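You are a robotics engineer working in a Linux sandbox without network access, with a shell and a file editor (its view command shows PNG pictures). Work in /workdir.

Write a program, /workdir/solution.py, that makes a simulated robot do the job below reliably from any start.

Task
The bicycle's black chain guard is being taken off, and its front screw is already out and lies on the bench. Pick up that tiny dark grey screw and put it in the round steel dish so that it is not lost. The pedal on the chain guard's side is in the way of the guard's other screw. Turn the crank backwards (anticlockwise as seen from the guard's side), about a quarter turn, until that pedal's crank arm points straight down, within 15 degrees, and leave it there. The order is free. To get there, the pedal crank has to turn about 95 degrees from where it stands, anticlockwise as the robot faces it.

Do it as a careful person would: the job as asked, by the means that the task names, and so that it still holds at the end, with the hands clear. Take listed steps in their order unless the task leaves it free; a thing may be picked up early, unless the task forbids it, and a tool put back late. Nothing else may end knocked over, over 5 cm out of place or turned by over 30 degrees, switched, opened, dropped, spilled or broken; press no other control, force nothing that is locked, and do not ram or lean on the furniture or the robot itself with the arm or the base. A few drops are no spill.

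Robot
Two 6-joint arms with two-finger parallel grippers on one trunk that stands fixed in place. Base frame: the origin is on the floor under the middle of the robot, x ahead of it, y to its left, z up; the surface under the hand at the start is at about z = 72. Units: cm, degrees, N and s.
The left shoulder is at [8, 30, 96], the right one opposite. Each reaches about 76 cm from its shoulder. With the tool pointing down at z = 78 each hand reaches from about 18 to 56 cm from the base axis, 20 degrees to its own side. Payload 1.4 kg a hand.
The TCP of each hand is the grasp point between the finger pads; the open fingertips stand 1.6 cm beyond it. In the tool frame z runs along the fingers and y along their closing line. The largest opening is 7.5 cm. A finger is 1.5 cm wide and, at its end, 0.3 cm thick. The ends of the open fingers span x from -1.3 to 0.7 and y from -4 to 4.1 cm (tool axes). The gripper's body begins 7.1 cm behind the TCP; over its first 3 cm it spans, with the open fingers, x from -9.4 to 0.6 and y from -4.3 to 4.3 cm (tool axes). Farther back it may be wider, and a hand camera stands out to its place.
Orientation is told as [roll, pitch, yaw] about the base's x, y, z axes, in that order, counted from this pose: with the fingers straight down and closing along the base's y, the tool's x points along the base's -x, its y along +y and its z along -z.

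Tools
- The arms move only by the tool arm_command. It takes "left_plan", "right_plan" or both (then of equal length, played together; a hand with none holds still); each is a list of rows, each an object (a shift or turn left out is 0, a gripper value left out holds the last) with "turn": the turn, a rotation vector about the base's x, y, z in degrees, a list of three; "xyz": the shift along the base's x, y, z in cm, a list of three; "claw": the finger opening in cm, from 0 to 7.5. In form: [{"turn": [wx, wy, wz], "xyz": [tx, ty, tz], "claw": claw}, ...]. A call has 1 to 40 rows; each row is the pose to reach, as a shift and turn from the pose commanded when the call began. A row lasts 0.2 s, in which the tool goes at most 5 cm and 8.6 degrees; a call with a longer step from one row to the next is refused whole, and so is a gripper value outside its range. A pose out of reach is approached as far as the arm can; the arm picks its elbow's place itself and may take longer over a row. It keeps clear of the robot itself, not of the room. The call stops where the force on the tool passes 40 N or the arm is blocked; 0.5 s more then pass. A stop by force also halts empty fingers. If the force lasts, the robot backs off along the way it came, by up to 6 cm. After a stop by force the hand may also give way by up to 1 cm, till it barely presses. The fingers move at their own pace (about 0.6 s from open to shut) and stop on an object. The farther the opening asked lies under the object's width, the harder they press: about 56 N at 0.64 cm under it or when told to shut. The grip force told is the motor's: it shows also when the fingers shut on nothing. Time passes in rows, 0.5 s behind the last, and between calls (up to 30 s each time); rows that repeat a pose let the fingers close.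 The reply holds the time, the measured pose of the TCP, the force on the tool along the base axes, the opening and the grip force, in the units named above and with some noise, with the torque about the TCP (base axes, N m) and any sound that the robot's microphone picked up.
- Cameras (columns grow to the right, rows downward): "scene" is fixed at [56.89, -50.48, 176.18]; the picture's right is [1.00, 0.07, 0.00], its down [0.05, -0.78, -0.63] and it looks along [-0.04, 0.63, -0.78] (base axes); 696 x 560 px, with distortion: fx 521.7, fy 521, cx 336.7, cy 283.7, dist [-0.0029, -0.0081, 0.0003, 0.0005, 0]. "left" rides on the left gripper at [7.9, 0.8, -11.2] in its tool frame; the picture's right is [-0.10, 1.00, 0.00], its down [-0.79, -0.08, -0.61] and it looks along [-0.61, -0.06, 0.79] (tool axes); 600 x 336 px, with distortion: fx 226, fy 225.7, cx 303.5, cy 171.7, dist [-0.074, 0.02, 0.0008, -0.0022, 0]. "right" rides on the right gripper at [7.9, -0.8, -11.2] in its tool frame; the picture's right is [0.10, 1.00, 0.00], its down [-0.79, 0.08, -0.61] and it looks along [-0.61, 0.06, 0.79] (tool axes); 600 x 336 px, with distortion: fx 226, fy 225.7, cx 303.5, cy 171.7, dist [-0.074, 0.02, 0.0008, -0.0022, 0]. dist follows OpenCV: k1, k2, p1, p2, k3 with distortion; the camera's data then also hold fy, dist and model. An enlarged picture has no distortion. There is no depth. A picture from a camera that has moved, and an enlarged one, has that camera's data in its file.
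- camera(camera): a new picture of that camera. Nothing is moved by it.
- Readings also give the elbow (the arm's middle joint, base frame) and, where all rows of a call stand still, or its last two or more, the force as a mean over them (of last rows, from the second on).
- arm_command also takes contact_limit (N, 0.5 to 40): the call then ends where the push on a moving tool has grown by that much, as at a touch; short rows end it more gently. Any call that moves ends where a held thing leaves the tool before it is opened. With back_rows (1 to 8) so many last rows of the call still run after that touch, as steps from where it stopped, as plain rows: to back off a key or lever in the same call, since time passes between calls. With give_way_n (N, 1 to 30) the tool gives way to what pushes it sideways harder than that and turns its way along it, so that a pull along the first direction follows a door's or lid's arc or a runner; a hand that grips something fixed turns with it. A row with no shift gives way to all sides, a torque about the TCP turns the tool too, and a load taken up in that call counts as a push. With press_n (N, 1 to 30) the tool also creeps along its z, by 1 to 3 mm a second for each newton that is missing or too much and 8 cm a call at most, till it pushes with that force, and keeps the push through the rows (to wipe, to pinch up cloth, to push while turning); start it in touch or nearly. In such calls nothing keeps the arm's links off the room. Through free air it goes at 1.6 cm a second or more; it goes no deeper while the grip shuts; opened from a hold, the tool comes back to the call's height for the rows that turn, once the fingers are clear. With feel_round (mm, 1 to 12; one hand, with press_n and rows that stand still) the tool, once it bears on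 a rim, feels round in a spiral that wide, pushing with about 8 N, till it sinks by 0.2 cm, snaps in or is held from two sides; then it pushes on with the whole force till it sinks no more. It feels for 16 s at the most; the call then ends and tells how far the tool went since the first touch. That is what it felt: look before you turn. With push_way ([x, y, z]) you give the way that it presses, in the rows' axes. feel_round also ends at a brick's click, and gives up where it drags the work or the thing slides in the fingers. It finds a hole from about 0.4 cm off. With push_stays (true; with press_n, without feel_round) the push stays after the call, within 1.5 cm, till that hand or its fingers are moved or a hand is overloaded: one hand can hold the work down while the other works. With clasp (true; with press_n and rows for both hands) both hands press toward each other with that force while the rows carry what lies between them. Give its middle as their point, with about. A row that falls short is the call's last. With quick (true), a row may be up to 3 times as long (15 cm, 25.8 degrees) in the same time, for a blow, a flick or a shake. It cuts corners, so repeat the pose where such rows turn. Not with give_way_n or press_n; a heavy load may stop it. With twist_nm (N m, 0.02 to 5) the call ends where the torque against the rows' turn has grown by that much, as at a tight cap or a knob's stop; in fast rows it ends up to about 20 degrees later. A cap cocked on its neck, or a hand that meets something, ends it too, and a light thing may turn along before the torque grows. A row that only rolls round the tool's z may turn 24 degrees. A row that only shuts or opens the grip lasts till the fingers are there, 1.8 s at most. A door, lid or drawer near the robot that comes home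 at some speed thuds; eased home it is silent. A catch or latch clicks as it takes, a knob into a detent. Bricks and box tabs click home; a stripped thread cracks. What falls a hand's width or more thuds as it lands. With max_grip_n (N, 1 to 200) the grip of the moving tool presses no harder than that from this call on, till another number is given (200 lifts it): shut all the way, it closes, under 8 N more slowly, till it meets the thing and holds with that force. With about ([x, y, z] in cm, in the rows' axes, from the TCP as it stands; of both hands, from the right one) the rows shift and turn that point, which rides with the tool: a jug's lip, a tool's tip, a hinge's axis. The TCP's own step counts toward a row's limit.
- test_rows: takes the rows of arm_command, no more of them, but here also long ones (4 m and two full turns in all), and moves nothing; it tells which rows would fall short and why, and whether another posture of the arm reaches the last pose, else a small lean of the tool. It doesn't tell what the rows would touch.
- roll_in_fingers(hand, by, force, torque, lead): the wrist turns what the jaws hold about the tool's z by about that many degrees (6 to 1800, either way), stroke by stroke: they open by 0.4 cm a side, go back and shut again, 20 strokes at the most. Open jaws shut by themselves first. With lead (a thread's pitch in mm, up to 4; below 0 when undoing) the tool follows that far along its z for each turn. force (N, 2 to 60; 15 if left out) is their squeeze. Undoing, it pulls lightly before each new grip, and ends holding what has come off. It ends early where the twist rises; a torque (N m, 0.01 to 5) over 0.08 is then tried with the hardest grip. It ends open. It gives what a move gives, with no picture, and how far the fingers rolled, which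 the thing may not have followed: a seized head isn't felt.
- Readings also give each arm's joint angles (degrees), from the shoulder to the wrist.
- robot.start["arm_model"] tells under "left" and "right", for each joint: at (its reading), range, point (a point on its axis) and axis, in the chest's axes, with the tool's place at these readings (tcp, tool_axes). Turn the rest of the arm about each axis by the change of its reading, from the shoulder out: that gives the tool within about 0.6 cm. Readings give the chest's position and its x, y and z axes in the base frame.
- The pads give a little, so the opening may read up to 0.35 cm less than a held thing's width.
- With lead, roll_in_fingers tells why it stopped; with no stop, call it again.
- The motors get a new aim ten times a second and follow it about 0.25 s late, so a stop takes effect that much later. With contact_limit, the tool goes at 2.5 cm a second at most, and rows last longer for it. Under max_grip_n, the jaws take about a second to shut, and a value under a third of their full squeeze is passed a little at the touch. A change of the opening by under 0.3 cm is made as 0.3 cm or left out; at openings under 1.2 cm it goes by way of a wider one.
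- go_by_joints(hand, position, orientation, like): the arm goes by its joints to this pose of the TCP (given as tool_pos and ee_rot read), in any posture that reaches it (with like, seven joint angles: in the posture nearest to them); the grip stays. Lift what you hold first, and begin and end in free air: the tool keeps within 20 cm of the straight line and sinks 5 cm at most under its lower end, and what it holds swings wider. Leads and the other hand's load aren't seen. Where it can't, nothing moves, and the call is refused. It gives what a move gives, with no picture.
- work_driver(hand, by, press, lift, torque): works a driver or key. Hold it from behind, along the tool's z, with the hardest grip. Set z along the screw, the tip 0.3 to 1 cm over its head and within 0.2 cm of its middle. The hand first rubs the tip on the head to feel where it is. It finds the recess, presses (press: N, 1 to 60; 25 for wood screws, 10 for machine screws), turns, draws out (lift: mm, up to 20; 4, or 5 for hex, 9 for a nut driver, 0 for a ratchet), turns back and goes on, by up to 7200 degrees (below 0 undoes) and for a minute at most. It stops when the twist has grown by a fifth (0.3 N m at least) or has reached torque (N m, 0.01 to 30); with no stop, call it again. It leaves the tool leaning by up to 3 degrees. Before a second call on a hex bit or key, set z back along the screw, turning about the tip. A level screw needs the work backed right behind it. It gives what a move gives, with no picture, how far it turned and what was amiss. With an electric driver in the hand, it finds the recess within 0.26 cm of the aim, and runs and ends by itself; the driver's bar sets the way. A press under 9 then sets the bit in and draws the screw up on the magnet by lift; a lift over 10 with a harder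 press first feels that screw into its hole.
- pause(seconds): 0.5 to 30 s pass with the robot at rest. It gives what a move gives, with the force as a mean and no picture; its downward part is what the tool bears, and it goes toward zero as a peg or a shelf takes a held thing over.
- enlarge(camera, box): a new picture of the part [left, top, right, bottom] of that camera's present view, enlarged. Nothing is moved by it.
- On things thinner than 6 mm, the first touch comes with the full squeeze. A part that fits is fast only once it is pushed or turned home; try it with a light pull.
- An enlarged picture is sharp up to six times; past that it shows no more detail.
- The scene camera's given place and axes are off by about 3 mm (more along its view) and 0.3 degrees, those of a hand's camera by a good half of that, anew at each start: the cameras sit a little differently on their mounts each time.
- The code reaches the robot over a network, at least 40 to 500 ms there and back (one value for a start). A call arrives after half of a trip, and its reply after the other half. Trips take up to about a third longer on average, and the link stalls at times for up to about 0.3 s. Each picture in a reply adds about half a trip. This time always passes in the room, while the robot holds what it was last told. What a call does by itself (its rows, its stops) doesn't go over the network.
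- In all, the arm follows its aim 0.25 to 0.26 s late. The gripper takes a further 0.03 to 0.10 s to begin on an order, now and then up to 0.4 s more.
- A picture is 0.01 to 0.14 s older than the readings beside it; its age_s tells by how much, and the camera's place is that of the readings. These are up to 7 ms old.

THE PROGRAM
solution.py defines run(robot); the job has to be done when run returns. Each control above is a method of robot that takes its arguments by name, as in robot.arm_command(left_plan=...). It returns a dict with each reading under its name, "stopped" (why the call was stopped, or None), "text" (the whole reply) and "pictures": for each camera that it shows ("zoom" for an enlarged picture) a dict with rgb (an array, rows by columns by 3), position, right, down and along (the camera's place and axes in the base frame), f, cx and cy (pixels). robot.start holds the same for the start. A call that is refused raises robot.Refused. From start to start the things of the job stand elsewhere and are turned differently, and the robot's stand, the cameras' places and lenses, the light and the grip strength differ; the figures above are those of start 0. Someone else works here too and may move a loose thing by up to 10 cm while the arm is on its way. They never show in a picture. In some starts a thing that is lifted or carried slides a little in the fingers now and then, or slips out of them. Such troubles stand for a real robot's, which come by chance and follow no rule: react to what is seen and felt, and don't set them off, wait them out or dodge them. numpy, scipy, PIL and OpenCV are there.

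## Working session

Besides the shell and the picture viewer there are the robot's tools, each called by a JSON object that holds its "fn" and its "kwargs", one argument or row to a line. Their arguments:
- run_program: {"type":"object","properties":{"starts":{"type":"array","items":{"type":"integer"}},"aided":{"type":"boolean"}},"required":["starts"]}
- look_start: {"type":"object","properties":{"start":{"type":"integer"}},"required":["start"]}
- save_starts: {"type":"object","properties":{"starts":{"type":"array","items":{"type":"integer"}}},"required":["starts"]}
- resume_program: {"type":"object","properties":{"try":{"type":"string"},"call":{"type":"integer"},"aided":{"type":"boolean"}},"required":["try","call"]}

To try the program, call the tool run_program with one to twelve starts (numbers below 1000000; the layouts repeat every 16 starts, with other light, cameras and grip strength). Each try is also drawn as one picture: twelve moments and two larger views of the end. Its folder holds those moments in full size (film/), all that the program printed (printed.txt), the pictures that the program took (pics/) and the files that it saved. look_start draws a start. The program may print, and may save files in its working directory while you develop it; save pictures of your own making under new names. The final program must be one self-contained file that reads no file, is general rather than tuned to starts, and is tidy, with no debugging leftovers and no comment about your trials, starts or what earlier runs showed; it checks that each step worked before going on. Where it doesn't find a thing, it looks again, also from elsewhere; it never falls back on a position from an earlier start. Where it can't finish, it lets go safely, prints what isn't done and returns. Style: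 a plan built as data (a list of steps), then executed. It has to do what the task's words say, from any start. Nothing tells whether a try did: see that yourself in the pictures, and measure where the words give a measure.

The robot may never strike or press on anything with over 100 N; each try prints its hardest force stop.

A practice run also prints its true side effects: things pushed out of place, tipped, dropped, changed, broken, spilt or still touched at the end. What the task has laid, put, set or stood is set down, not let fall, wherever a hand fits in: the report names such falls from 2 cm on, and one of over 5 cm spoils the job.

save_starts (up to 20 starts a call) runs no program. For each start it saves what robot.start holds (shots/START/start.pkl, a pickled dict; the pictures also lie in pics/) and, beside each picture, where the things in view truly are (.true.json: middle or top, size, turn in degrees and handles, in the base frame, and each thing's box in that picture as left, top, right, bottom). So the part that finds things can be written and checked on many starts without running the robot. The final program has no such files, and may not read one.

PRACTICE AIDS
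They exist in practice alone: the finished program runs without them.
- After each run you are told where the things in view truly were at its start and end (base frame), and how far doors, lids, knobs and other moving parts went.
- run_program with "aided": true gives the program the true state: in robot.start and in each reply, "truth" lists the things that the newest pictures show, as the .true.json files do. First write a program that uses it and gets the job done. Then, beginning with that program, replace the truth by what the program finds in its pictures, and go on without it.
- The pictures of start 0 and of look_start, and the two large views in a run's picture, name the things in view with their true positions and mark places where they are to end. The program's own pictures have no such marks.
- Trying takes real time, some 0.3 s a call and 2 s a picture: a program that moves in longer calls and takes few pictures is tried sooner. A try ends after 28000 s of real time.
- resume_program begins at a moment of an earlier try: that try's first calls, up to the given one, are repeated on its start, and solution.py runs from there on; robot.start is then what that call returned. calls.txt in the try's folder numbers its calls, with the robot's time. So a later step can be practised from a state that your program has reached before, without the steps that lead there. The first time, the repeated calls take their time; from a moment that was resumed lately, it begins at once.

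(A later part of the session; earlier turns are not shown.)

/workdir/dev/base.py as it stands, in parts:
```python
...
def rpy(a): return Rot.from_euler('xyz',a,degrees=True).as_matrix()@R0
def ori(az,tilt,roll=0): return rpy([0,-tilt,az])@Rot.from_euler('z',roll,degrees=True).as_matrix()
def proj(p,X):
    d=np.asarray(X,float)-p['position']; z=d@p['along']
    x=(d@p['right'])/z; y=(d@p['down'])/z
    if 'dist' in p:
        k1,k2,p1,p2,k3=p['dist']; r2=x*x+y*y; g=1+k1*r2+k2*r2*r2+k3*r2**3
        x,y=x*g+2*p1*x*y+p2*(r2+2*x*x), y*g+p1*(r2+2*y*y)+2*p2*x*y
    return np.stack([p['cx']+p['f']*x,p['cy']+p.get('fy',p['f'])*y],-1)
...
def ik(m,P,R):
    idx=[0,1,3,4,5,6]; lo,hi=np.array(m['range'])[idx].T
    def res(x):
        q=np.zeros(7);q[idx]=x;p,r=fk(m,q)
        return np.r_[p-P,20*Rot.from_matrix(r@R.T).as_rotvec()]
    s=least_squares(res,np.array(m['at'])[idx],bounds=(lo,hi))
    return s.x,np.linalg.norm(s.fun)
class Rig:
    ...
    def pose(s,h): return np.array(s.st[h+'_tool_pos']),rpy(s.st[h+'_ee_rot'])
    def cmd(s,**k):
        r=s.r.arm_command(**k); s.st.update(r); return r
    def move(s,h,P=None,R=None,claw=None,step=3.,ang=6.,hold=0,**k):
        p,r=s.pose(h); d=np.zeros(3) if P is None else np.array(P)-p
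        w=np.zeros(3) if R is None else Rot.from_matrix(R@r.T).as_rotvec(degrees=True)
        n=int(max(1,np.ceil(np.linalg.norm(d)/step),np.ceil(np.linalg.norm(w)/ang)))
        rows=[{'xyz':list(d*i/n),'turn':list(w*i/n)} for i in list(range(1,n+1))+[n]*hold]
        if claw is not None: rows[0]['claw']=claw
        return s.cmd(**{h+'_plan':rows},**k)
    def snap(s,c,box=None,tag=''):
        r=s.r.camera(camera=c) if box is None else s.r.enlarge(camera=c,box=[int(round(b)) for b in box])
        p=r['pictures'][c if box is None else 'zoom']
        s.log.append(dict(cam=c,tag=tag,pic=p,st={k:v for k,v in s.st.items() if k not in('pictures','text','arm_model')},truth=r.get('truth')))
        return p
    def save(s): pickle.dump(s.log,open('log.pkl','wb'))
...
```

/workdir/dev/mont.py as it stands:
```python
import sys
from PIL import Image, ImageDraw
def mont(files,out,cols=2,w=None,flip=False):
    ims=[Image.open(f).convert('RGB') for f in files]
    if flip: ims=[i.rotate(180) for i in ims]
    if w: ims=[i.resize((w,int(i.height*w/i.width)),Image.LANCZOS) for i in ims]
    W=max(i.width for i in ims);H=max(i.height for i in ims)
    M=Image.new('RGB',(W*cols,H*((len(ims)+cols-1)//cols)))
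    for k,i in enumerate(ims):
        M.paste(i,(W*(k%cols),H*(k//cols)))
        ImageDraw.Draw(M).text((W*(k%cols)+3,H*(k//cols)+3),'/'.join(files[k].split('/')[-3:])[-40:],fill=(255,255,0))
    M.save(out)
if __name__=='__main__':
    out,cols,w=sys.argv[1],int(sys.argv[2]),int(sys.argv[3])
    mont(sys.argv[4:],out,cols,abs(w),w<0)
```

View /workdir/pics/a.png

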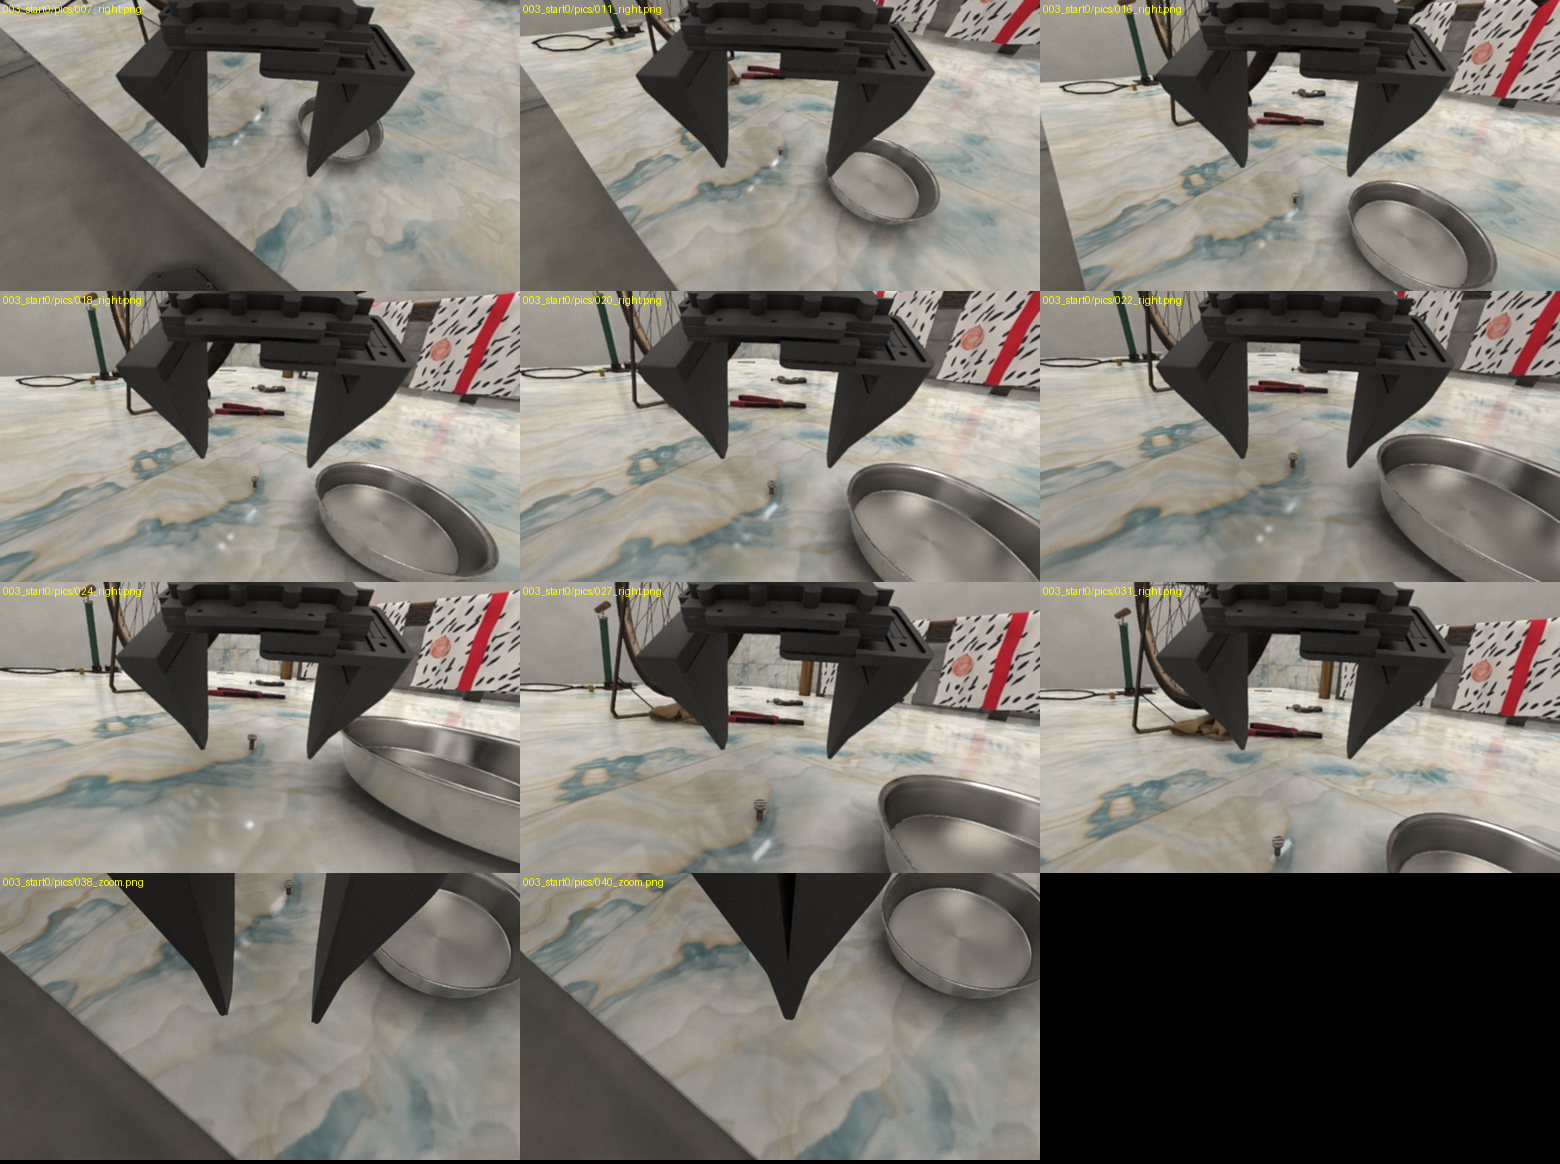

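```bash
cd /workdir; cat > dev/reg.py <<'EOF'
from base import *
def rays(p,uv):
    uv=np.asarray(uv,float); x=(uv[...,0]-p['cx'])/p['f']; y=(uv[...,1]-p['cy'])/p.get('fy',p['f'])
    if 'dist' in p:
        k1,k2,p1,p2,k3=p['dist']; x0,y0=x,y
        for _ in range(8):
            r2=x*x+y*y; g=1+k1*r2+k2*r2*r2+k3*r2**3
            x,y=(x0-2*p1*x*y-p2*(r2+2*x*x))/g,(y0-p1*(r2+2*y*y)-2*p2*x*y)/g
    return x[...,None]*p['right']+y[...,None]*p['down']+p['along']
def onplane(p,uv,z):
    d=rays(p,uv); t=(z-p['position'][2])/np.minimum(d[...,2],-1e-3); return p['position']+t[...,None]*d
X0,Y0,RES=30,-50,0.125; NX,NY=640,800
def ortho(pics,z=72):
    gx,gy=np.meshgrid(X0+RES*np.arange(NX),Y0+RES*np.arange(NY)); G=np.stack([gx,gy,np.full_like(gx,z)],-1)
    out=np.zeros((NY,NX,3),np.uint8)
    for p in pics:
        uv=proj(p,G).astype(np.float32); h,w=p['rgb'].shape[:2]
        ok=(uv[...,0]>1)&(uv[...,0]<w-2)&(uv[...,1]>1)&(uv[...,1]<h-2)
        out[ok]=cv2.remap(p['rgb'],uv[...,0],uv[...,1],cv2.INTER_LINEAR)[ok]
    return out
def feat(rgb,ok,s1=1.0,s2=6):
    L=np.log(rgb.astype(np.float32)+8); F=np.stack([2.0*(L[...,0]-L[...,2]),L.mean(-1)],-1); w=ok.astype(np.float32)
    def bl(s): return cv2.GaussianBlur(F*w[...,None],(0,0),s)/(cv2.GaussianBlur(w,(0,0),s)[...,None]+1e-4)
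    return np.clip(bl(s1)-bl(s2),-.15,.15)*w[...,None]
def bright(rgb,k=5):
    g=cv2.GaussianBlur(rgb.max(-1),(0,0),1); return cv2.erode((g>0.55*np.percentile(g,80)).astype(np.uint8),np.ones((k,k)))>0
def moved(p,x,about):
    R=Rot.from_rotvec(x[:3],degrees=True).as_matrix(); q=dict(p)
    for k in('right','down','along'): q[k]=R@p[k]
    q['position']=about+R@(p['position']-about)+x[3:]; return q
def render(p,O,Ook,z=72):
    h,w=p['rgb'].shape[:2]; uv=np.stack(np.meshgrid(np.arange(w),np.arange(h)),-1)
    G=onplane(p,uv,z); mx=((G[...,0]-X0)/RES).astype(np.float32); my=((G[...,1]-Y0)/RES).astype(np.float32)
    ok=cv2.remap(Ook.astype(np.uint8),mx,my,cv2.INTER_NEAREST)>0
    return cv2.remap(O,mx,my,cv2.INTER_LINEAR),ok,G
def register(p,O,Ook,tcp,x0=None,dbg=None):
    ok=bright(p['rgb']); F=feat(p['rgb'],ok); x=np.zeros(6) if x0 is None else x0.copy(); h,w=ok.shape
    for sr,hw in((30,20),(12,16),(6,14),(4,14)):
        q=moved(p,x,tcp); I,iok,G=render(q,O,Ook); E=feat(I,iok); M=[]
        Fp=cv2.copyMakeBorder(F,sr,sr,sr,sr,cv2.BORDER_CONSTANT)
        for v in range(hw,h-hw,12):
            for u in range(hw,w-hw,16):
                s=np.s_[v-hw:v+hw+1,u-hw:u+hw+1]
                if iok[s].mean()<.85 or ok[s].mean()<.7: continue
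                c=cv2.matchTemplate(Fp[v-hw:v+hw+1+2*sr,u-hw:u+hw+1+2*sr],E[s],cv2.TM_CCOEFF_NORMED)
                j,i=np.unravel_index(np.argmax(c),c.shape)
                if c[j,i]<.5 or min(i,j)==0 or max(i,j)==2*sr: continue
                di=.5*(c[j,i-1]-c[j,i+1])/(c[j,i-1]-2*c[j,i]+c[j,i+1]-1e-9); dj=.5*(c[j-1,i]-c[j+1,i])/(c[j-1,i]-2*c[j,i]+c[j+1,i]-1e-9)
                M.append([*G[v,u],u+i+di-sr,v+j+dj-sr,c[j,i]])
        if len(M)<8: return x,0,0,99
        M=np.array(M)
        def res(x,sc):
            r=(proj(moved(p,x,tcp),M[:,:3])-M[:,3:5]); n=np.linalg.norm(r,axis=1,keepdims=True)+1e-9
            return np.r_[(r/n*np.sqrt(np.log1p((n/sc)**2))).ravel(),x[:3]/5,x[3:]/1.5]
        for sc in (sr/3,max(1,sr/10)): x=least_squares(res,x,args=(sc,)).x
    e=np.linalg.norm(proj(moved(p,x,tcp),M[:,:3])-M[:,3:5],axis=1)
    if dbg is not None:
        A=p['rgb'].copy()
        for m,ee in zip(M,e): cv2.circle(A,(int(m[3]),int(m[4])),2,(0,255,0) if ee<1.5 else (255,0,0),-1)
        dbg.append(np.hstack([A,render(moved(p,x,tcp),O,Ook)[0]])[::-1,::-1])
    return x,len(M),(e<1.5).sum(),np.median(e)
if __name__=='__main__':
    import sys,json
    for d in sys.argv[1:]:
        log=pickle.load(open(d+'/log.pkl','rb')); S=[t['centre'] for t in log[0]['truth'] if 'front guard screw'==t['name']][0]
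        O=ortho([l['pic'] for l in log if l['tag']=='ortho']); Ook=bright(O,7); dbg=[]
        print(d)
        for l in log:
            if l['cam']=='scene' or 'dist' not in l['pic']: continue
            h=l['cam'];tcp=np.array(l['st'][h+'_tool_pos']); R=rpy(l['st'][h+'_ee_rot']); t=time.time()
            x,n,ni,e=register(l['pic'],O,Ook,tcp,dbg=dbg); a=Rot.from_euler('z',-l['st'][h+'_ee_rot'][2],degrees=True).as_matrix()
            print(l['tag'].ljust(9),'rot(az frame)',a@x[:3],'tool',R.T@x[:3],'shift',a@x[3:],n,ni,round(e,2),round(time.time()-t,1))
        cv2.imwrite('pics/a.png',np.vstack([dbg[i] for i in (0,4,7,9)])[...,::-1])
EOF
python3 dev/reg.py runs/003_start9 runs/003_start4 runs/003_start0
```

```text
runs/003_start9
0 22 18   rot(az frame) [-1.56 -0.23  2.9 ] tool [ 1.55 -0.21 -2.91] shift [ 0.64 -0.56  0.23] 160 151 0.22 0.8
0 22 8    rot(az frame) [-1.65 -0.02  2.83] tool [ 1.62 -0.   -2.85] shift [ 0.63 -0.59  0.19] 218 206 0.28 1.1
15 14 16  rot(az frame) [-2.17  0.14  2.64] tool [ 1.52  0.14 -3.06] shift [ 0.57 -0.41  0.13] 279 266 0.32 1.2
15 14 8   rot(az frame) [-2.32  0.1   2.6 ] tool [ 1.48  0.09 -3.16] shift [ 0.52 -0.38  0.15] 315 296 0.33 1.4
30 10 16  rot(az frame) [-2.74  0.17  2.12] tool [ 1.4   0.15 -3.18] shift [ 0.44 -0.37  0.12] 244 235 0.28 1.1
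30 10 10  rot(az frame) [-2.84  0.07  1.99] tool [ 1.38  0.06 -3.19] shift [ 0.43 -0.41  0.21] 254 241 0.26 1.1
30 5 10   rot(az frame) [-2.78  0.1   2.16] tool [ 1.33  0.1  -3.26] shift [ 0.51 -0.38  0.16] 297 279 0.22 1.4
30 5 6    rot(az frame) [-2.82  0.2   2.2 ] tool [ 1.34  0.2  -3.31] shift [ 0.48 -0.35  0.12] 318 272 0.36 1.4
40 5 6    rot(az frame) [-3.02  0.29  1.84] tool [ 1.21  0.3  -3.32] shift [ 0.4  -0.34  0.05] 300 262 0.4 1.7
40 0 6    rot(az frame) [-3.01  0.23  1.82] tool [ 1.06  0.22 -3.35] shift [ 0.45 -0.19  0.07] 289 274 0.24 1.3
40 5 6    rot(az frame) [-2.97  0.32  1.87] tool [ 1.16  0.32 -3.31] shift [ 0.36 -0.29  0.  ] 289 252 0.36 1.6
40 0 10   rot(az frame) [-2.99  0.14  1.88] tool [ 1.02  0.14 -3.38] shift [ 0.47 -0.1   0.07] 261 245 0.2 1.3
30 10 16  rot(az frame) [-2.8   0.16  2.26] tool [ 1.32  0.17 -3.35] shift [ 0.46 -0.22  0.06] 234 227 0.22 1.2
0 22 18   rot(az frame) [-1.56 -0.23  3.03] tool [ 1.59 -0.23 -3.02] shift [ 0.66 -0.48  0.17] 162 147 0.2 0.7
runs/003_start4
0 22 18   rot(az frame) [-0.42  0.28 -2.38] tool [0.44 0.29 2.37] shift [-0.4   0.81  0.24] 155 142 0.19 0.8
0 22 8    rot(az frame) [-0.49  0.34 -2.11] tool [0.49 0.33 2.11] shift [-0.51  0.81  0.18] 221 205 0.26 1.2
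15 14 16  rot(az frame) [ 0.13  0.64 -1.97] tool [0.32 0.64 1.95] shift [-0.56  0.94  0.04] 263 257 0.23 1.1
15 14 8   rot(az frame) [ 0.19  0.53 -1.98] tool [0.39 0.53 1.95] shift [-0.6   0.84  0.05] 316 294 0.29 1.3
30 10 16  rot(az frame) [ 0.66  0.65 -1.9 ] tool [0.33 0.65 1.99] shift [-0.67  0.78 -0.1 ] 258 247 0.2 1.2
30 10 10  rot(az frame) [ 0.75  0.6  -1.62] tool [0.22 0.6  1.78] shift [-0.68  0.91 -0.07] 256 245 0.21 1.2
30 5 10   rot(az frame) [ 0.69  0.56 -1.8 ] tool [0.29 0.56 1.9 ] shift [-0.65  0.79 -0.12] 289 270 0.24 1.3
30 5 6    rot(az frame) [ 0.73  0.63 -1.64] tool [0.2  0.63 1.79] shift [-0.63  0.83 -0.16] 267 245 0.26 1.4
40 5 6    rot(az frame) [ 0.95  0.61 -1.45] tool [0.16 0.61 1.73] shift [-0.67  0.87 -0.32] 234 206 0.3 1.4
40 0 6    rot(az frame) [ 0.99  0.65 -1.43] tool [0.2  0.65 1.73] shift [-0.65  0.85 -0.3 ] 235 209 0.31 1.1
40 5 6    rot(az frame) [ 1.1   0.58 -1.21] tool [-0.01  0.57  1.64] shift [-0.63  0.92 -0.32] 233 210 0.25 1.3
40 0 10   rot(az frame) [ 1.03  0.58 -1.47] tool [0.09 0.57 1.79] shift [-0.65  0.95 -0.26] 264 245 0.23 1.2
30 10 16  rot(az frame) [ 0.78  0.63 -1.74] tool [0.18 0.65 1.89] shift [-0.64  0.9  -0.12] 254 247 0.18 1.1
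0 22 18   rot(az frame) [-0.32  0.3  -2.2 ] tool [0.28 0.3  2.2 ] shift [-0.39  0.91  0.21] 155 140 0.2 0.8
runs/003_start0
0 22 18   rot(az frame) [-0.39  1.65  0.55] tool [ 0.38  1.65 -0.55] shift [ 0.64 -0.85 -0.24] 239 234 0.27 1.2
0 22 8    rot(az frame) [-0.45  1.83  0.54] tool [ 0.44  1.83 -0.54] shift [ 0.53 -0.95 -0.25] 353 327 0.32 1.4
15 14 16  rot(az frame) [-0.5   2.06  0.76] tool [ 0.31  2.06 -0.86] shift [ 0.48 -0.73 -0.45] 317 297 0.31 1.3
15 14 8   rot(az frame) [-0.59  1.96  0.86] tool [ 0.33  1.96 -0.99] shift [ 0.49 -0.68 -0.4 ] 350 305 0.39 1.9
30 10 16  rot(az frame) [-0.75  2.01  0.81] tool [ 0.28  2.01 -1.06] shift [ 0.47 -0.61 -0.62] 281 269 0.21 1.3
30 10 10  rot(az frame) [-0.74  1.93  0.68] tool [ 0.27  1.93 -0.96] shift [ 0.5  -0.77 -0.55] 290 280 0.23 1.2
30 5 10   rot(az frame) [-0.65  2.01  0.84] tool [ 0.15  2.01 -1.05] shift [ 0.54 -0.66 -0.59] 297 267 0.27 1.4
30 5 6    rot(az frame) [-0.63  1.91  0.81] tool [ 0.15  1.91 -1.01] shift [ 0.52 -0.64 -0.51] 302 257 0.34 1.4
40 5 6    rot(az frame) [-0.85  2.2   0.7 ] tool [ 0.24  2.2  -1.08] shift [ 0.48 -0.65 -0.76] 264 234 0.38 1.4
40 0 6    rot(az frame) [-0.88  2.02  0.74] tool [ 0.16  2.02 -1.14] shift [ 0.59 -0.63 -0.61] 250 219 0.31 1.5
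40 5 6    rot(az frame) [-0.88  2.1   0.63] tool [ 0.3   2.1  -1.04] shift [ 0.46 -0.76 -0.67] 263 236 0.35 1.6
40 0 10   rot(az frame) [-0.82  2.    0.43] tool [ 0.33  2.   -0.87] shift [ 0.53 -0.86 -0.66] 257 237 0.26 1.2
30 10 16  rot(az frame) [-0.68  2.05  0.64] tool [ 0.28  2.05 -0.89] shift [ 0.46 -0.77 -0.61] 287 282 0.2 1.4
0 22 18   rot(az frame) [-0.3   1.75  0.76] tool [ 0.3   1.75 -0.75] shift [ 0.62 -0.67 -0.3 ] 241 235 0.27 1.1
```

View /workdir/pics/a.png

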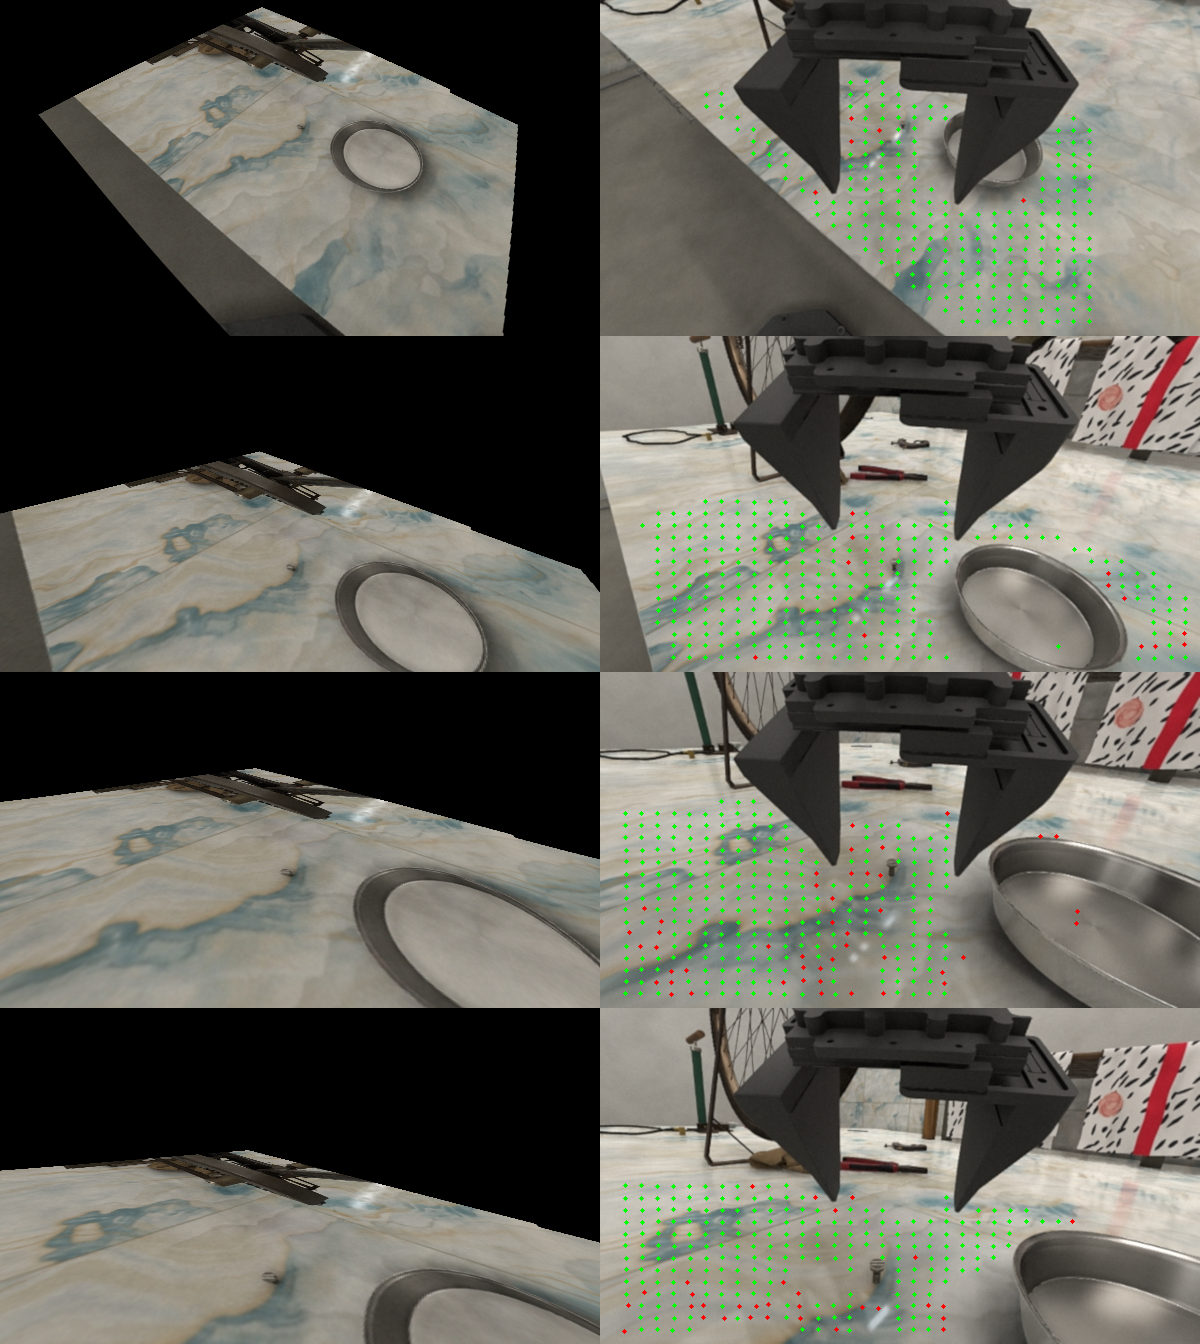

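```bash
cd /workdir; cat > dev/e2.py <<'EOF'
def run(robot):
    g=Rig(robot); h='right'; m=robot.start['arm_model'][h]
    C={k:list(g.pose(k)) for k in('left','right')}; out=[]
    def go(h,P,R,hold=0,claw=None,step=3,tag=''):
        p,r=C[h]; P=np.array(P,float); d=P-p; w=Rot.from_matrix(R@r.T).as_rotvec(degrees=True)
        n=int(max(1,np.ceil(np.linalg.norm(d)/step),np.ceil(np.linalg.norm(w)/6)))
        rows=[{'xyz':list(d*i/n),'turn':list(w*i/n)} for i in list(range(1,n+1))+[n]*hold]
        if claw is not None: rows[0]['claw']=claw
        g.cmd(**{h+'_plan':rows}); C[h]=[P,R]; rep(h,tag)
    def rep(h,tag):
        P,R=C[h]; q,_=ik(robot.start['arm_model'][h],P,R); qm=np.array(g.st[h+'_joint angles'])[[0,1,3,4,5,6]]
        out.append(f"{tag:12s} t {g.st['t']} dP {g.pose(h)[0]-P} dq {qm-q} F {g.st[h+'_wrist_force']} {g.st['stopped']}")
    R=ori(30,25); P=np.array([52,0,86.])
    go(h,P,R,tag='arrive')
    for i in range(3): g.st.update(robot.pause(seconds=1)); rep(h,'pause')
    go(h,P+[0,0,-4],R,tag='down4')
    for i in range(2): go(h,P+[0,0,-4],R,hold=4,tag='hold')
    for k in range(1,6): go(h,P+[0,0,-4-.2*k],R,tag='dn .2')
    for k in range(1,8): go(h,P+[0,0,-5+.2*k],R,tag='up .2')
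    P=C[h][0]
    for k in range(1,6): go(h,P+np.array([-.5,.866,0])*.15*k,R,tag='side .15')
    for k in range(4,-3,-1): go(h,P+np.array([-.5,.866,0])*.15*k,R,tag='back .15')
    P=C[h][0]
    for k in range(1,6): go(h,P+np.array([.866,.5,0])*.2*k,R,tag='fwd .2')
    for k in range(4,-3,-1): go(h,P+np.array([.866,.5,0])*.2*k,R,tag='rear .2')
    P=C[h][0]; go(h,P+[0,0,5],R,tag='up5'); go(h,P,R,step=.4,tag='slow dn5'); go(h,P+[0,0,5],R,step=.4,tag='slow up5')
    go(h,[40,-8,92],ori(0,0),claw=0,tag='show')
    go('left',[38,16,90],ori(-90,55),tag='left')
    g.snap('left',[0,0,600,336]); g.snap('left',[220,90,380,180]); g.snap('left',[150,40,450,208])
    go(h,[40,-8,92],ori(90,0),claw=3,tag='show');g.snap('left',[0,0,600,336]); g.snap('left',[220,90,380,180])
    go(h,[40,-8,92],ori(0,0),claw=7.5,tag='show');g.snap('left',[220,90,380,180])
    g.save(); open('out.txt','w').write('\n'.join(out))
EOF
cat dev/base.py dev/e2.py > solution.py
```

```text
(no output)
```

{"fn": "run_program", "kwargs": {
  "starts": [9]
}}

```text
start 9: the program ran to its end; ended at 62 s after 56 calls; force stops 0; side effects: none; picture: runs/004_start9/film.png
truly, at the start (base frame, cm): front guard screw middle [59.5, -0.9, 72.7], turned -114.0 degrees; steel parts dish middle [66.9, -16.4, 74.1], turned 18.0 degrees; pedal crank middle [78.4, 0.1, 105.8], turned to 44.0 degrees (shut 0.0, open 360.0); flat screwdriver middle [53.4, -38.3, 73.1], turned -60.0 degrees; right pedal middle [64.8, 18.0, 107.1], turned to -0.0 degrees (shut 0.0, open 360.0); brown rag middle [77.2, 36.2, 73.5], its own corners [[82.3, 38.5, 72.1], [79.8, 46.2, 72.0], [75.0, 37.9, 72.1], [83.1, 31.1, 72.1]], 25% lying open; bicycle stand middle [79.9, 48.4, 88.6], turned to -0.0 degrees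 (shut 0.0, open 72.0); stand catch middle [71.8, 53.6, 109.1], turned to -0.0 degrees (shut 0.0, open 90.0)
truly, at the end (base frame, cm): front guard screw middle [59.5, -0.9, 72.7], turned -114.0 degrees; steel parts dish middle [66.9, -16.4, 74.1], turned 18.0 degrees; pedal crank middle [78.4, 0.1, 105.8], turned to 44.0 degrees (shut 0.0, open 360.0); right pedal middle [64.8, 18.0, 107.1], turned to -0.0 degrees (shut 0.0, open 360.0); flat screwdriver middle [53.4, -38.3, 73.1], turned -60.0 degrees; lower bell crank middle [77.2, -6.2, 110.0], turned to -0.0 degrees (shut -1.0, open 5.0); chain guard middle [74.5, 14.0, 111.3], turned -90.0 degrees; rear brake stirrup middle [79.5, 14.6, 105.3], slid to -0.0 (shut 0.0, open 0.4)
truly, parts that move: pedal crank turns from 0 (shut) to 360 (open) degrees: 44 at the start, 44 to 44 on the way, 44 at the end; right pedal turns from 0 (shut) to 360 (open) degrees: -0 at the start, -0 to -0 on the way, -0 at the end; bicycle stand turns from 0 (shut) to 72 (open) degrees: -0 at the start, -0 to -0 on the way, -0 at the end; stand catch turns from 0 (shut) to 90 (open) degrees: -0 at the start, -0 to -0 on the way, -0 at the end; lower bell crank turns from -1 (shut) to 5 (open) degrees: -0 at the start, -0 to -0 on the way, -0 at the end; rear brake stirrup slides from 0 (shut) to 4 (open) mm: -0 at the start, -0 to -0 on the way, -0 at the end; pliers handle turns from -13 (shut) to 22 (open) degrees: -0 at the start, -0 to -0 on the way, -0 at the end
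```

```bash
cd /workdir; cat runs/004_start9/out.txt | sed 's/  */ /g; s/ None//'; python3 dev/mont.py pics/a.png 2 -700 runs/004_start9/pics/*zoom.png
```

```text
arrive t 2.8 dP [ 0.15 -0.14 0.24] dq [-0.39 -0.53 0.61 -0.52 -0.49 0.22] F [-11.2, -8.1, -0.6]
pause t 4.4 dP [ 0.16 -0.11 0.27] dq [-0.39 -0.53 0.51 -0.52 -0.49 0.12] F [-6.1, -3.7, -0.1]
pause t 6.0 dP [ 0.17 -0.11 0.27] dq [-0.39 -0.53 0.51 -0.52 -0.49 0.12] F [-6.3, -3.3, -0.8]
pause t 7.6 dP [ 0.17 -0.1 0.27] dq [-0.39 -0.53 0.51 -0.52 -0.49 0.12] F [-6.4, -3.6, 0.0]
down4 t 8.6 dP [0.26 0.03 0.71] dq [-0.29 -0.71 -0.11 -0.02 -0.49 0.22] F [1.1, -0.1, 1.4]
hold t 10.2 dP [0.25 0.02 0.71] dq [-0.29 -0.71 -0.11 -0.02 -0.49 0.22] F [0.2, -0.7, 1.3]
hold t 11.8 dP [0.24 0.02 0.69] dq [-0.29 -0.71 -0.11 -0.02 -0.49 0.22] F [0.6, 0.2, 1.2]
dn .2 t 12.6 dP [ 0.15 -0. 0.63] dq [-0.29 -0.83 0.26 -0.16 -0.49 0.22] F [-2.2, -1.6, 0.7]
dn .2 t 13.3 dP [0.18 0.02 0.82] dq [-0.29 -0.96 0.03 0.09 -0.49 0.22] F [-2.1, -0.9, 1.7]
dn .2 t 14.2 dP [0.21 0.01 0.91] dq [-0.29 -1.08 0.11 0.04 -0.49 0.22] F [-0.2, -0.3, 1.5]
dn .2 t 14.9 dP [0.14 0.01 0.75] dq [-0.29 -1.02 0.49 -0.22 -0.49 0.22] F [0.6, 0.1, 2.0]
dn .2 t 15.8 dP [ 0.08 -0. 0.78] dq [-0.19 -0.95 0.18 0.13 -0.49 0.22] F [-2.3, -2.1, 1.0]
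up .2 t 16.5 dP [ 0.08 -0. 0.61] dq [-0.19 -0.92 0.39 -0.22 -0.49 0.22] F [-1.1, -1.0, 0.3]
up .2 t 17.3 dP [ 0.06 -0.01 0.41] dq [-0.19 -0.78 0.61 -0.46 -0.49 0.22] F [-1.8, -0.9, 0.4]
up .2 t 18.1 dP [ 0.03 -0.05 0.19] dq [-0.19 -0.66 0.83 -0.61 -0.49 0.22] F [-4.6, -3.8, -0.8]
up .2 t 18.9 dP [-0.03 -0.09 0.04] dq [-0.19 -0.53 0.96 -0.66 -0.49 0.22] F [-1.7, -1.8, -1.1]
up .2 t 19.7 dP [-0.04 -0.13 -0.13] dq [-0.29 -0.41 1.09 -0.82 -0.49 0.22] F [-2.1, -0.7, -1.0]
up .2 t 20.5 dP [ 0.02 -0.12 -0.05] dq [-0.29 -0.29 0.73 -0.58 -0.49 0.12] F [1.4, 0.7, -0.7]
up .2 t 21.3 dP [-0.1 -0.14 -0.27] dq [-0.19 -0.17 0.97 -0.64 -0.49 0.22] F [-3.0, -2.4, -1.6]
side .15 t 22.1 dP [-0.04 -0.22 -0.27] dq [-0.36 -0.2 1.03 -0.67 -0.56 0.07] F [-1.8, -2.1, -0.7]
side .15 t 22.9 dP [ 0.04 -0.26 -0.13] dq [-0.42 -0.23 0.78 -0.5 -0.63 -0.08] F [-3.3, -3.1, -0.7]
side .15 t 23.7 dP [-0.02 -0.21 -0.12] dq [-0.29 -0.26 0.84 -0.53 -0.6 -0.23] F [-2.4, -0.6, -0.1]
side .15 t 24.5 dP [-0.03 -0.21 -0.11] dq [-0.25 -0.3 0.9 -0.56 -0.57 -0.27] F [-1.8, -3.0, -0.5]
side .15 t 25.3 dP [ 0.02 -0.16 -0.01] dq [-0.32 -0.33 0.57 -0.4 -0.54 -0.32] F [-2.6, -2.7, 0.4]
back .15 t 26.1 dP [ 0. -0.11 0.02] dq [-0.25 -0.3 0.5 -0.36 -0.57 -0.27] F [-5.4, -3.7, -0.1]
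back .15 t 26.9 dP [-0.02 -0.07 0. ] dq [-0.19 -0.26 0.44 -0.33 -0.5 -0.13] F [-5.3, -3.0, -0.9]
back .15 t 27.7 dP [-0.07 0.03 0. ] dq [-0.02 -0.23 0.38 -0.3 -0.43 0.02] F [-0.4, 0.4, 0.6]
back .15 t 28.5 dP [-0.09 0.11 0.03] dq [ 0.04 -0.2 0.33 -0.27 -0.36 0.17] F [-0.7, 0.0, -1.3]
back .15 t 29.3 dP [-0.13 0.19 0.04] dq [ 0.11 -0.17 0.27 -0.24 -0.29 0.22] F [3.5, 2.3, 0.5]
back .15 t 30.1 dP [-0.16 0.23 0.03] dq [ 0.17 -0.15 0.22 -0.21 -0.22 0.27] F [1.2, 2.0, -0.8]
back .15 t 30.9 dP [-0.07 0.11 0.03] dq [ 0.14 -0.12 0.17 -0.18 -0.15 0.32] F [1.2, 1.7, -0.9]
fwd .2 t 31.7 dP [-0.1 0.13 0.35] dq [ 0.15 -0.64 0.64 -0.33 -0.15 0.33] F [-7.0, -4.7, 0.4]
fwd .2 t 32.5 dP [-0.17 0.08 0.45] dq [ 0.16 -1.27 1.53 -0.79 -0.14 0.35] F [-6.6, -3.9, 0.1]
fwd .2 t 33.3 dP [-0.09 0.18 0.52] dq [ 0.17 -1.12 1.16 -0.77 -0.14 0.36] F [-7.0, -3.9, 0.2]
fwd .2 t 34.1 dP [-0.07 0.08 0.45] dq [ 0.08 -1.08 1.22 -0.77 -0.13 0.27] F [-9.5, -5.5, -0.3]
fwd .2 t 34.9 dP [0.01 0.12 0.57] dq [ 0.09 -0.96 0.83 -0.59 -0.13 0.28] F [-7.4, -5.5, 0.0]
rear .2 t 35.7 dP [0.04 0.17 0.31] dq [ 0.08 -0.38 0.12 -0.27 -0.13 0.27] F [2.0, 1.6, -0.1]
rear .2 t 36.7 dP [-0.12 0.07 -0.32] dq [ 0.07 0.28 0.16 -0.17 -0.14 0.26] F [4.3, 2.3, -1.0]
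rear .2 t 37.5 dP [-0.25 -0.05 -0.7 ] dq [ 0.06 0.73 0.03 0.11 -0.14 0.25] F [6.4, 4.5, 0.5]
rear .2 t 38.3 dP [-0.2 0.03 -0.74] dq [ 0.05 0.96 -0.36 0.17 -0.15 0.23] F [3.1, 1.3, -0.5]
rear .2 t 39.1 dP [-0.23 -0.06 -0.76] dq [ 0.04 0.68 0.17 -0.08 -0.15 0.22] F [6.4, 3.9, -0.6]
rear .2 t 40.0 dP [-0.19 -0.07 -0.69] dq [-0.07 0.88 -0.16 0.15 -0.16 0.21] F [10.9, 8.0, -0.3]
rear .2 t 40.8 dP [-0.2 0.01 -0.77] dq [ 0.02 0.97 -0.27 0.17 -0.16 0.2 ] F [7.3, 6.1, -0.8]
up5 t 41.7 dP [-0.39 -0. -1.08] dq [ 0.22 0.55 1.2 -0.68 -0.16 0.2 ] F [-7.5, -4.9, -2.2]
slow dn5 t 44.9 dP [0.1 0.26 0.84] dq [ 0.12 -0.83 -0.17 0.17 -0.16 0.2 ] F [5.4, 4.0, 1.0]
slow up5 t 48.1 dP [-0.29 -0.13 -1.1 ] dq [ 0.02 0.65 1. -0.58 -0.16 0.1 ] F [-2.6, -0.7, -2.6]
show t 50.1 dP [ 0.13 0.14 -0.39] dq [ 0.19 1.04 -0.82 0.18 0.4 -0.2 ] F [3.7, 3.0, 0.7]
left t 54.3 dP [ 0. 0.35 -0.12] dq [-0.37 -0.53 0.67 -0.6 0.57 0.33] F [-1.8, 0.0, -0.3]
show t 58.2 dP [ 0.07 -0.12 -0.39] dq [-0.23 0.82 -0.35 0.12 -0.1 0.28] F [5.8, 3.3, 0.5]
show t 62.1 dP [-0.08 0.11 -0.48] dq [ 0.19 0.64 0.08 -0.22 -0. -0.2 ] F [9.5, 6.3, 2.0]
```

View /workdir/pics/a.png

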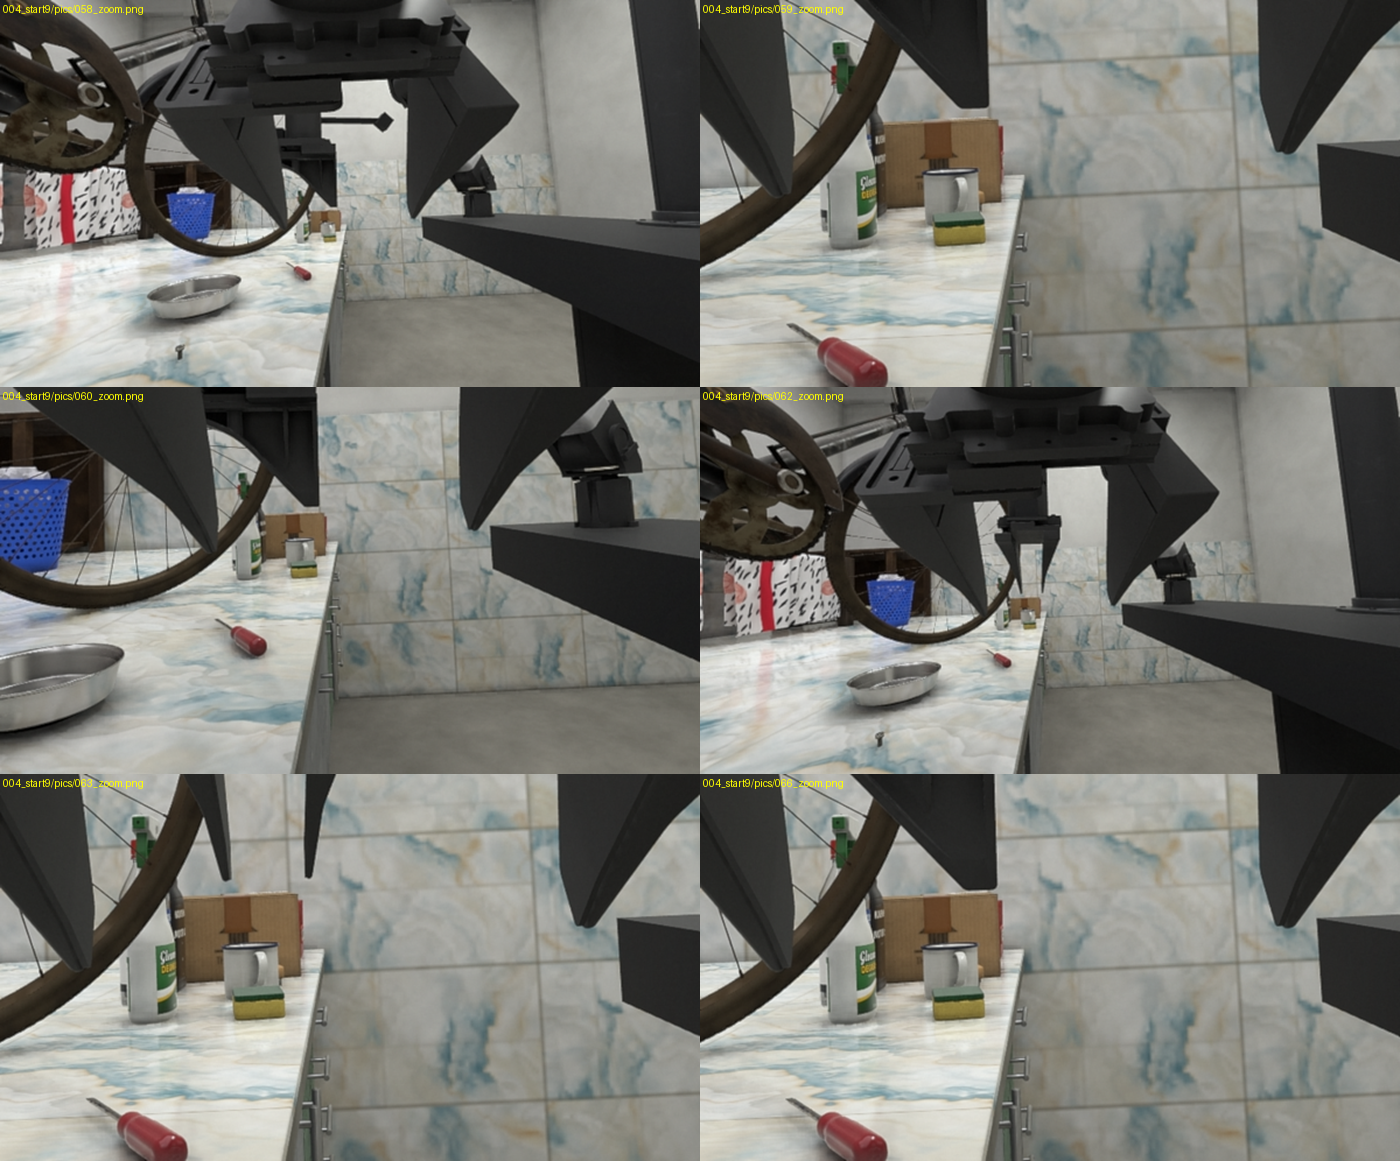

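```bash
cd /workdir; python3 - <<'EOF'
import sys; sys.path.insert(0,'dev')
from base import *
for i in range(16):
    s=pickle.load(open(f'shots/{i}/start.pkl','rb'))
    if i in(0,1,5,6,12):
      for h in('left','right'):
        p=s['pictures'][h]; R=rpy(s[h+'_ee_rot']); print(i,h,R.T@(p['position']-s[h+'_tool_pos']),R.T@p['along'],p['f'],p['cx'],p['cy'],p['rgb'].shape)
m=s['arm_model']
for h,P,R in [('left',[28,30,105],ori(-30,20)),('right',[28,-30,105],ori(30,20)),('left',[32,26,122],ori(-20,45)),('right',[32,-20,122],ori(35,45)),('left',[36,8,122],ori(-10,45))]:
    print(h,ik(m[h],P,R))
for x,y in[(53,13),(53,23),(63,18),(45,13),(45,23)]:
  for roll in(90,-90):
    print(x,y,roll,ik(m['left'],[x,y,107],ori(0,90,roll)),ik(m['left'],[x,y-18,88],ori(0,90,roll)))
EOF
cat > dev/e3.py <<'EOF'
def box(p,pts):
    uv=proj(p,np.array(pts,float)); h,w=p['rgb'].shape[:2]
    return [max(0,uv[:,0].min()),max(0,uv[:,1].min()),min(w,uv[:,0].max()),min(h,uv[:,1].max())]
def run(robot):
    g=Rig(robot); T={t['name']:t for t in robot.start['truth']}; sc=robot.start['pictures']['scene']
    g.move('right',[28,-30,105],ori(30,20)); g.move('left',[28,30,105],ori(-30,20))
    g.snap('scene',None,'all')
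    for ys in((-48,-10),(-14,24)):
        g.snap('scene',box(sc,[(x,y,72) for x in(35,85) for y in ys]),'ortho')
    g.snap('scene',box(sc,[(x,y,z) for x in(46,80) for y in(-14,30) for z in(100,112)]),'bike')
    for h in('left','right'):
        g.snap(h,None,'cal'); g.snap(h,[150,30,450,198],'calz')
    g.move('right',[32,-20,122],ori(35,45)); g.move('left',[32,26,122],ori(-20,45))
    for h in('left','right'):
        g.snap(h,[150,30,450,198],'side')
    g.save()
EOF
cat dev/base.py dev/e3.py > solution.py
```

```text
0 left [  7.85   0.79 -11.14] [-0.61 -0.06  0.79] 226.0 303.5 171.7 (336, 600, 3)
0 right [  7.84  -0.7  -11.27] [-0.61  0.06  0.79] 226.0 303.5 171.7 (336, 600, 3)
1 left [  7.9    0.76 -11.16] [-0.61 -0.06  0.79] 226.0 303.5 171.7 (336, 600, 3)
1 right [  7.81  -0.85 -11.27] [-0.61  0.06  0.79] 226.0 303.5 171.7 (336, 600, 3)
5 left [  7.9    0.75 -11.15] [-0.61 -0.06  0.79] 226.0 303.5 171.7 (336, 600, 3)
5 right [  7.9   -0.85 -11.27] [-0.61  0.06  0.79] 226.0 303.5 171.7 (336, 600, 3)
6 left [  7.96   0.79 -11.15] [-0.61 -0.06  0.79] 226.0 303.5 171.7 (336, 600, 3)
6 right [  7.99  -0.83 -11.3 ] [-0.61  0.06  0.79] 226.0 303.5 171.7 (336, 600, 3)
12 left [  7.88   0.73 -11.15] [-0.61 -0.06  0.79] 226.0 303.5 171.7 (336, 600, 3)
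12 right [  7.79  -0.78 -11.28] [-0.61  0.06  0.79] 226.0 303.5 171.7 (336, 600, 3)
left (array([ -2.17, -16.43, 101.98,  77.33,  79.51, -30.58]), np.float64(1.6557571184215253e-14))
right (array([ -2.16, -16.43, 101.98,  77.33,  79.52, -30.58]), np.float64(2.01475269311189e-14))
left (array([  3.32,  -9.5 ,  60.14,  85.58,  78.3 , -11.95]), np.float64(4.935120392051946e-13))
right (array([ 14.91,  -6.15,  57.38,  85.58,  75.95, -14.51]), np.float64(1.7993986861278123e-11))
left (array([ 43.6 ,  15.75,  34.47,  88.  , 113.05,  24.47]), np.float64(0.7856643723955485))
53 13 90 (array([ 35.17,  15.51, 123.17, -48.68, 125.17, -89.99]), np.float64(7.753903207837249e-14)) (array([ 52.38,  65.  ,  88.19, -63.19, 142.38, -89.99]), np.float64(2.1443132324134867e-14))
53 13 -90 (array([ 22.53,   7.25, 133.53, -50.79, 112.54,  90.  ]), np.float64(2.290752174565113e-13)) (array([ 45.22,  56.92, 109.51, -76.44, 135.22,  90.  ]), np.float64(1.0495728149809483e-10))
53 23 90 (array([ 20.57,   6.37, 134.56, -50.93, 110.57, -89.99]), np.float64(3.003241659337889e-13)) (array([ 44.07,  56.1 , 111.95, -78.05, 134.07, -89.99]), np.float64(4.6600035432862e-14))
53 23 -90 (array([  4.89,   2.34, 138.98, -51.32,  94.89,  90.  ]), np.float64(1.3016088902099658e-13)) (array([ 34.17,  51.37, 126.98, -88.  , 124.2 ,  90.18]), np.float64(0.11321469152855358))
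63 18 90 (array([ 22.11,  27.54, 105.7 , -43.24, 112.11, -89.99]), np.float64(1.326194646989305e-14)) (array([ 40.44,  70.38,  75.34, -55.72, 130.44, -89.99]), np.float64(1.9555654263928023e-14))
63 18 -90 (array([ 10.66,  22.86, 112.8 , -45.66, 100.66,  90.  ]), np.float64(1.264128822236189e-10)) (array([ 32.38,  62.31,  94.92, -67.23, 122.38,  90.  ]), np.float64(3.4697454323866962e-12))
45 13 90 (array([ 43.73,   3.34, 137.93, -51.26, 133.73, -89.99]), np.float64(4.076741357661933e-12)) (array([ 60.42,  59.27, 102.93, -72.2 , 150.42, -89.99]), np.float64(3.227105341417453e-14))
45 13 -90 (array([ 29.39,  -8.57, 149.11, -50.55, 119.39,  90.  ]), np.float64(2.963461915920904e-10)) (array([ 53.84,  52.51, 123.84, -86.35, 143.84,  90.  ]), np.float64(9.28929868664417e-11))
45 23 90 (array([ 27.  ,  -9.99, 150.24, -50.25, 117.  , -89.99]), np.float64(1.6791513496638357e-14)) (array([ 52.74,  51.79, 126.34, -88.  , 142.76, -89.89]), np.float64(0.02772483629742808))
45 23 -90 (array([  6.63, -16.95, 155.11, -48.16,  96.63,  90.  ]), np.float64(5.594428031487191e-12)) (array([ 43.16,  41.93, 142.61, -88.  , 133.94,  94.18]), np.float64(1.8136918081029032))
```

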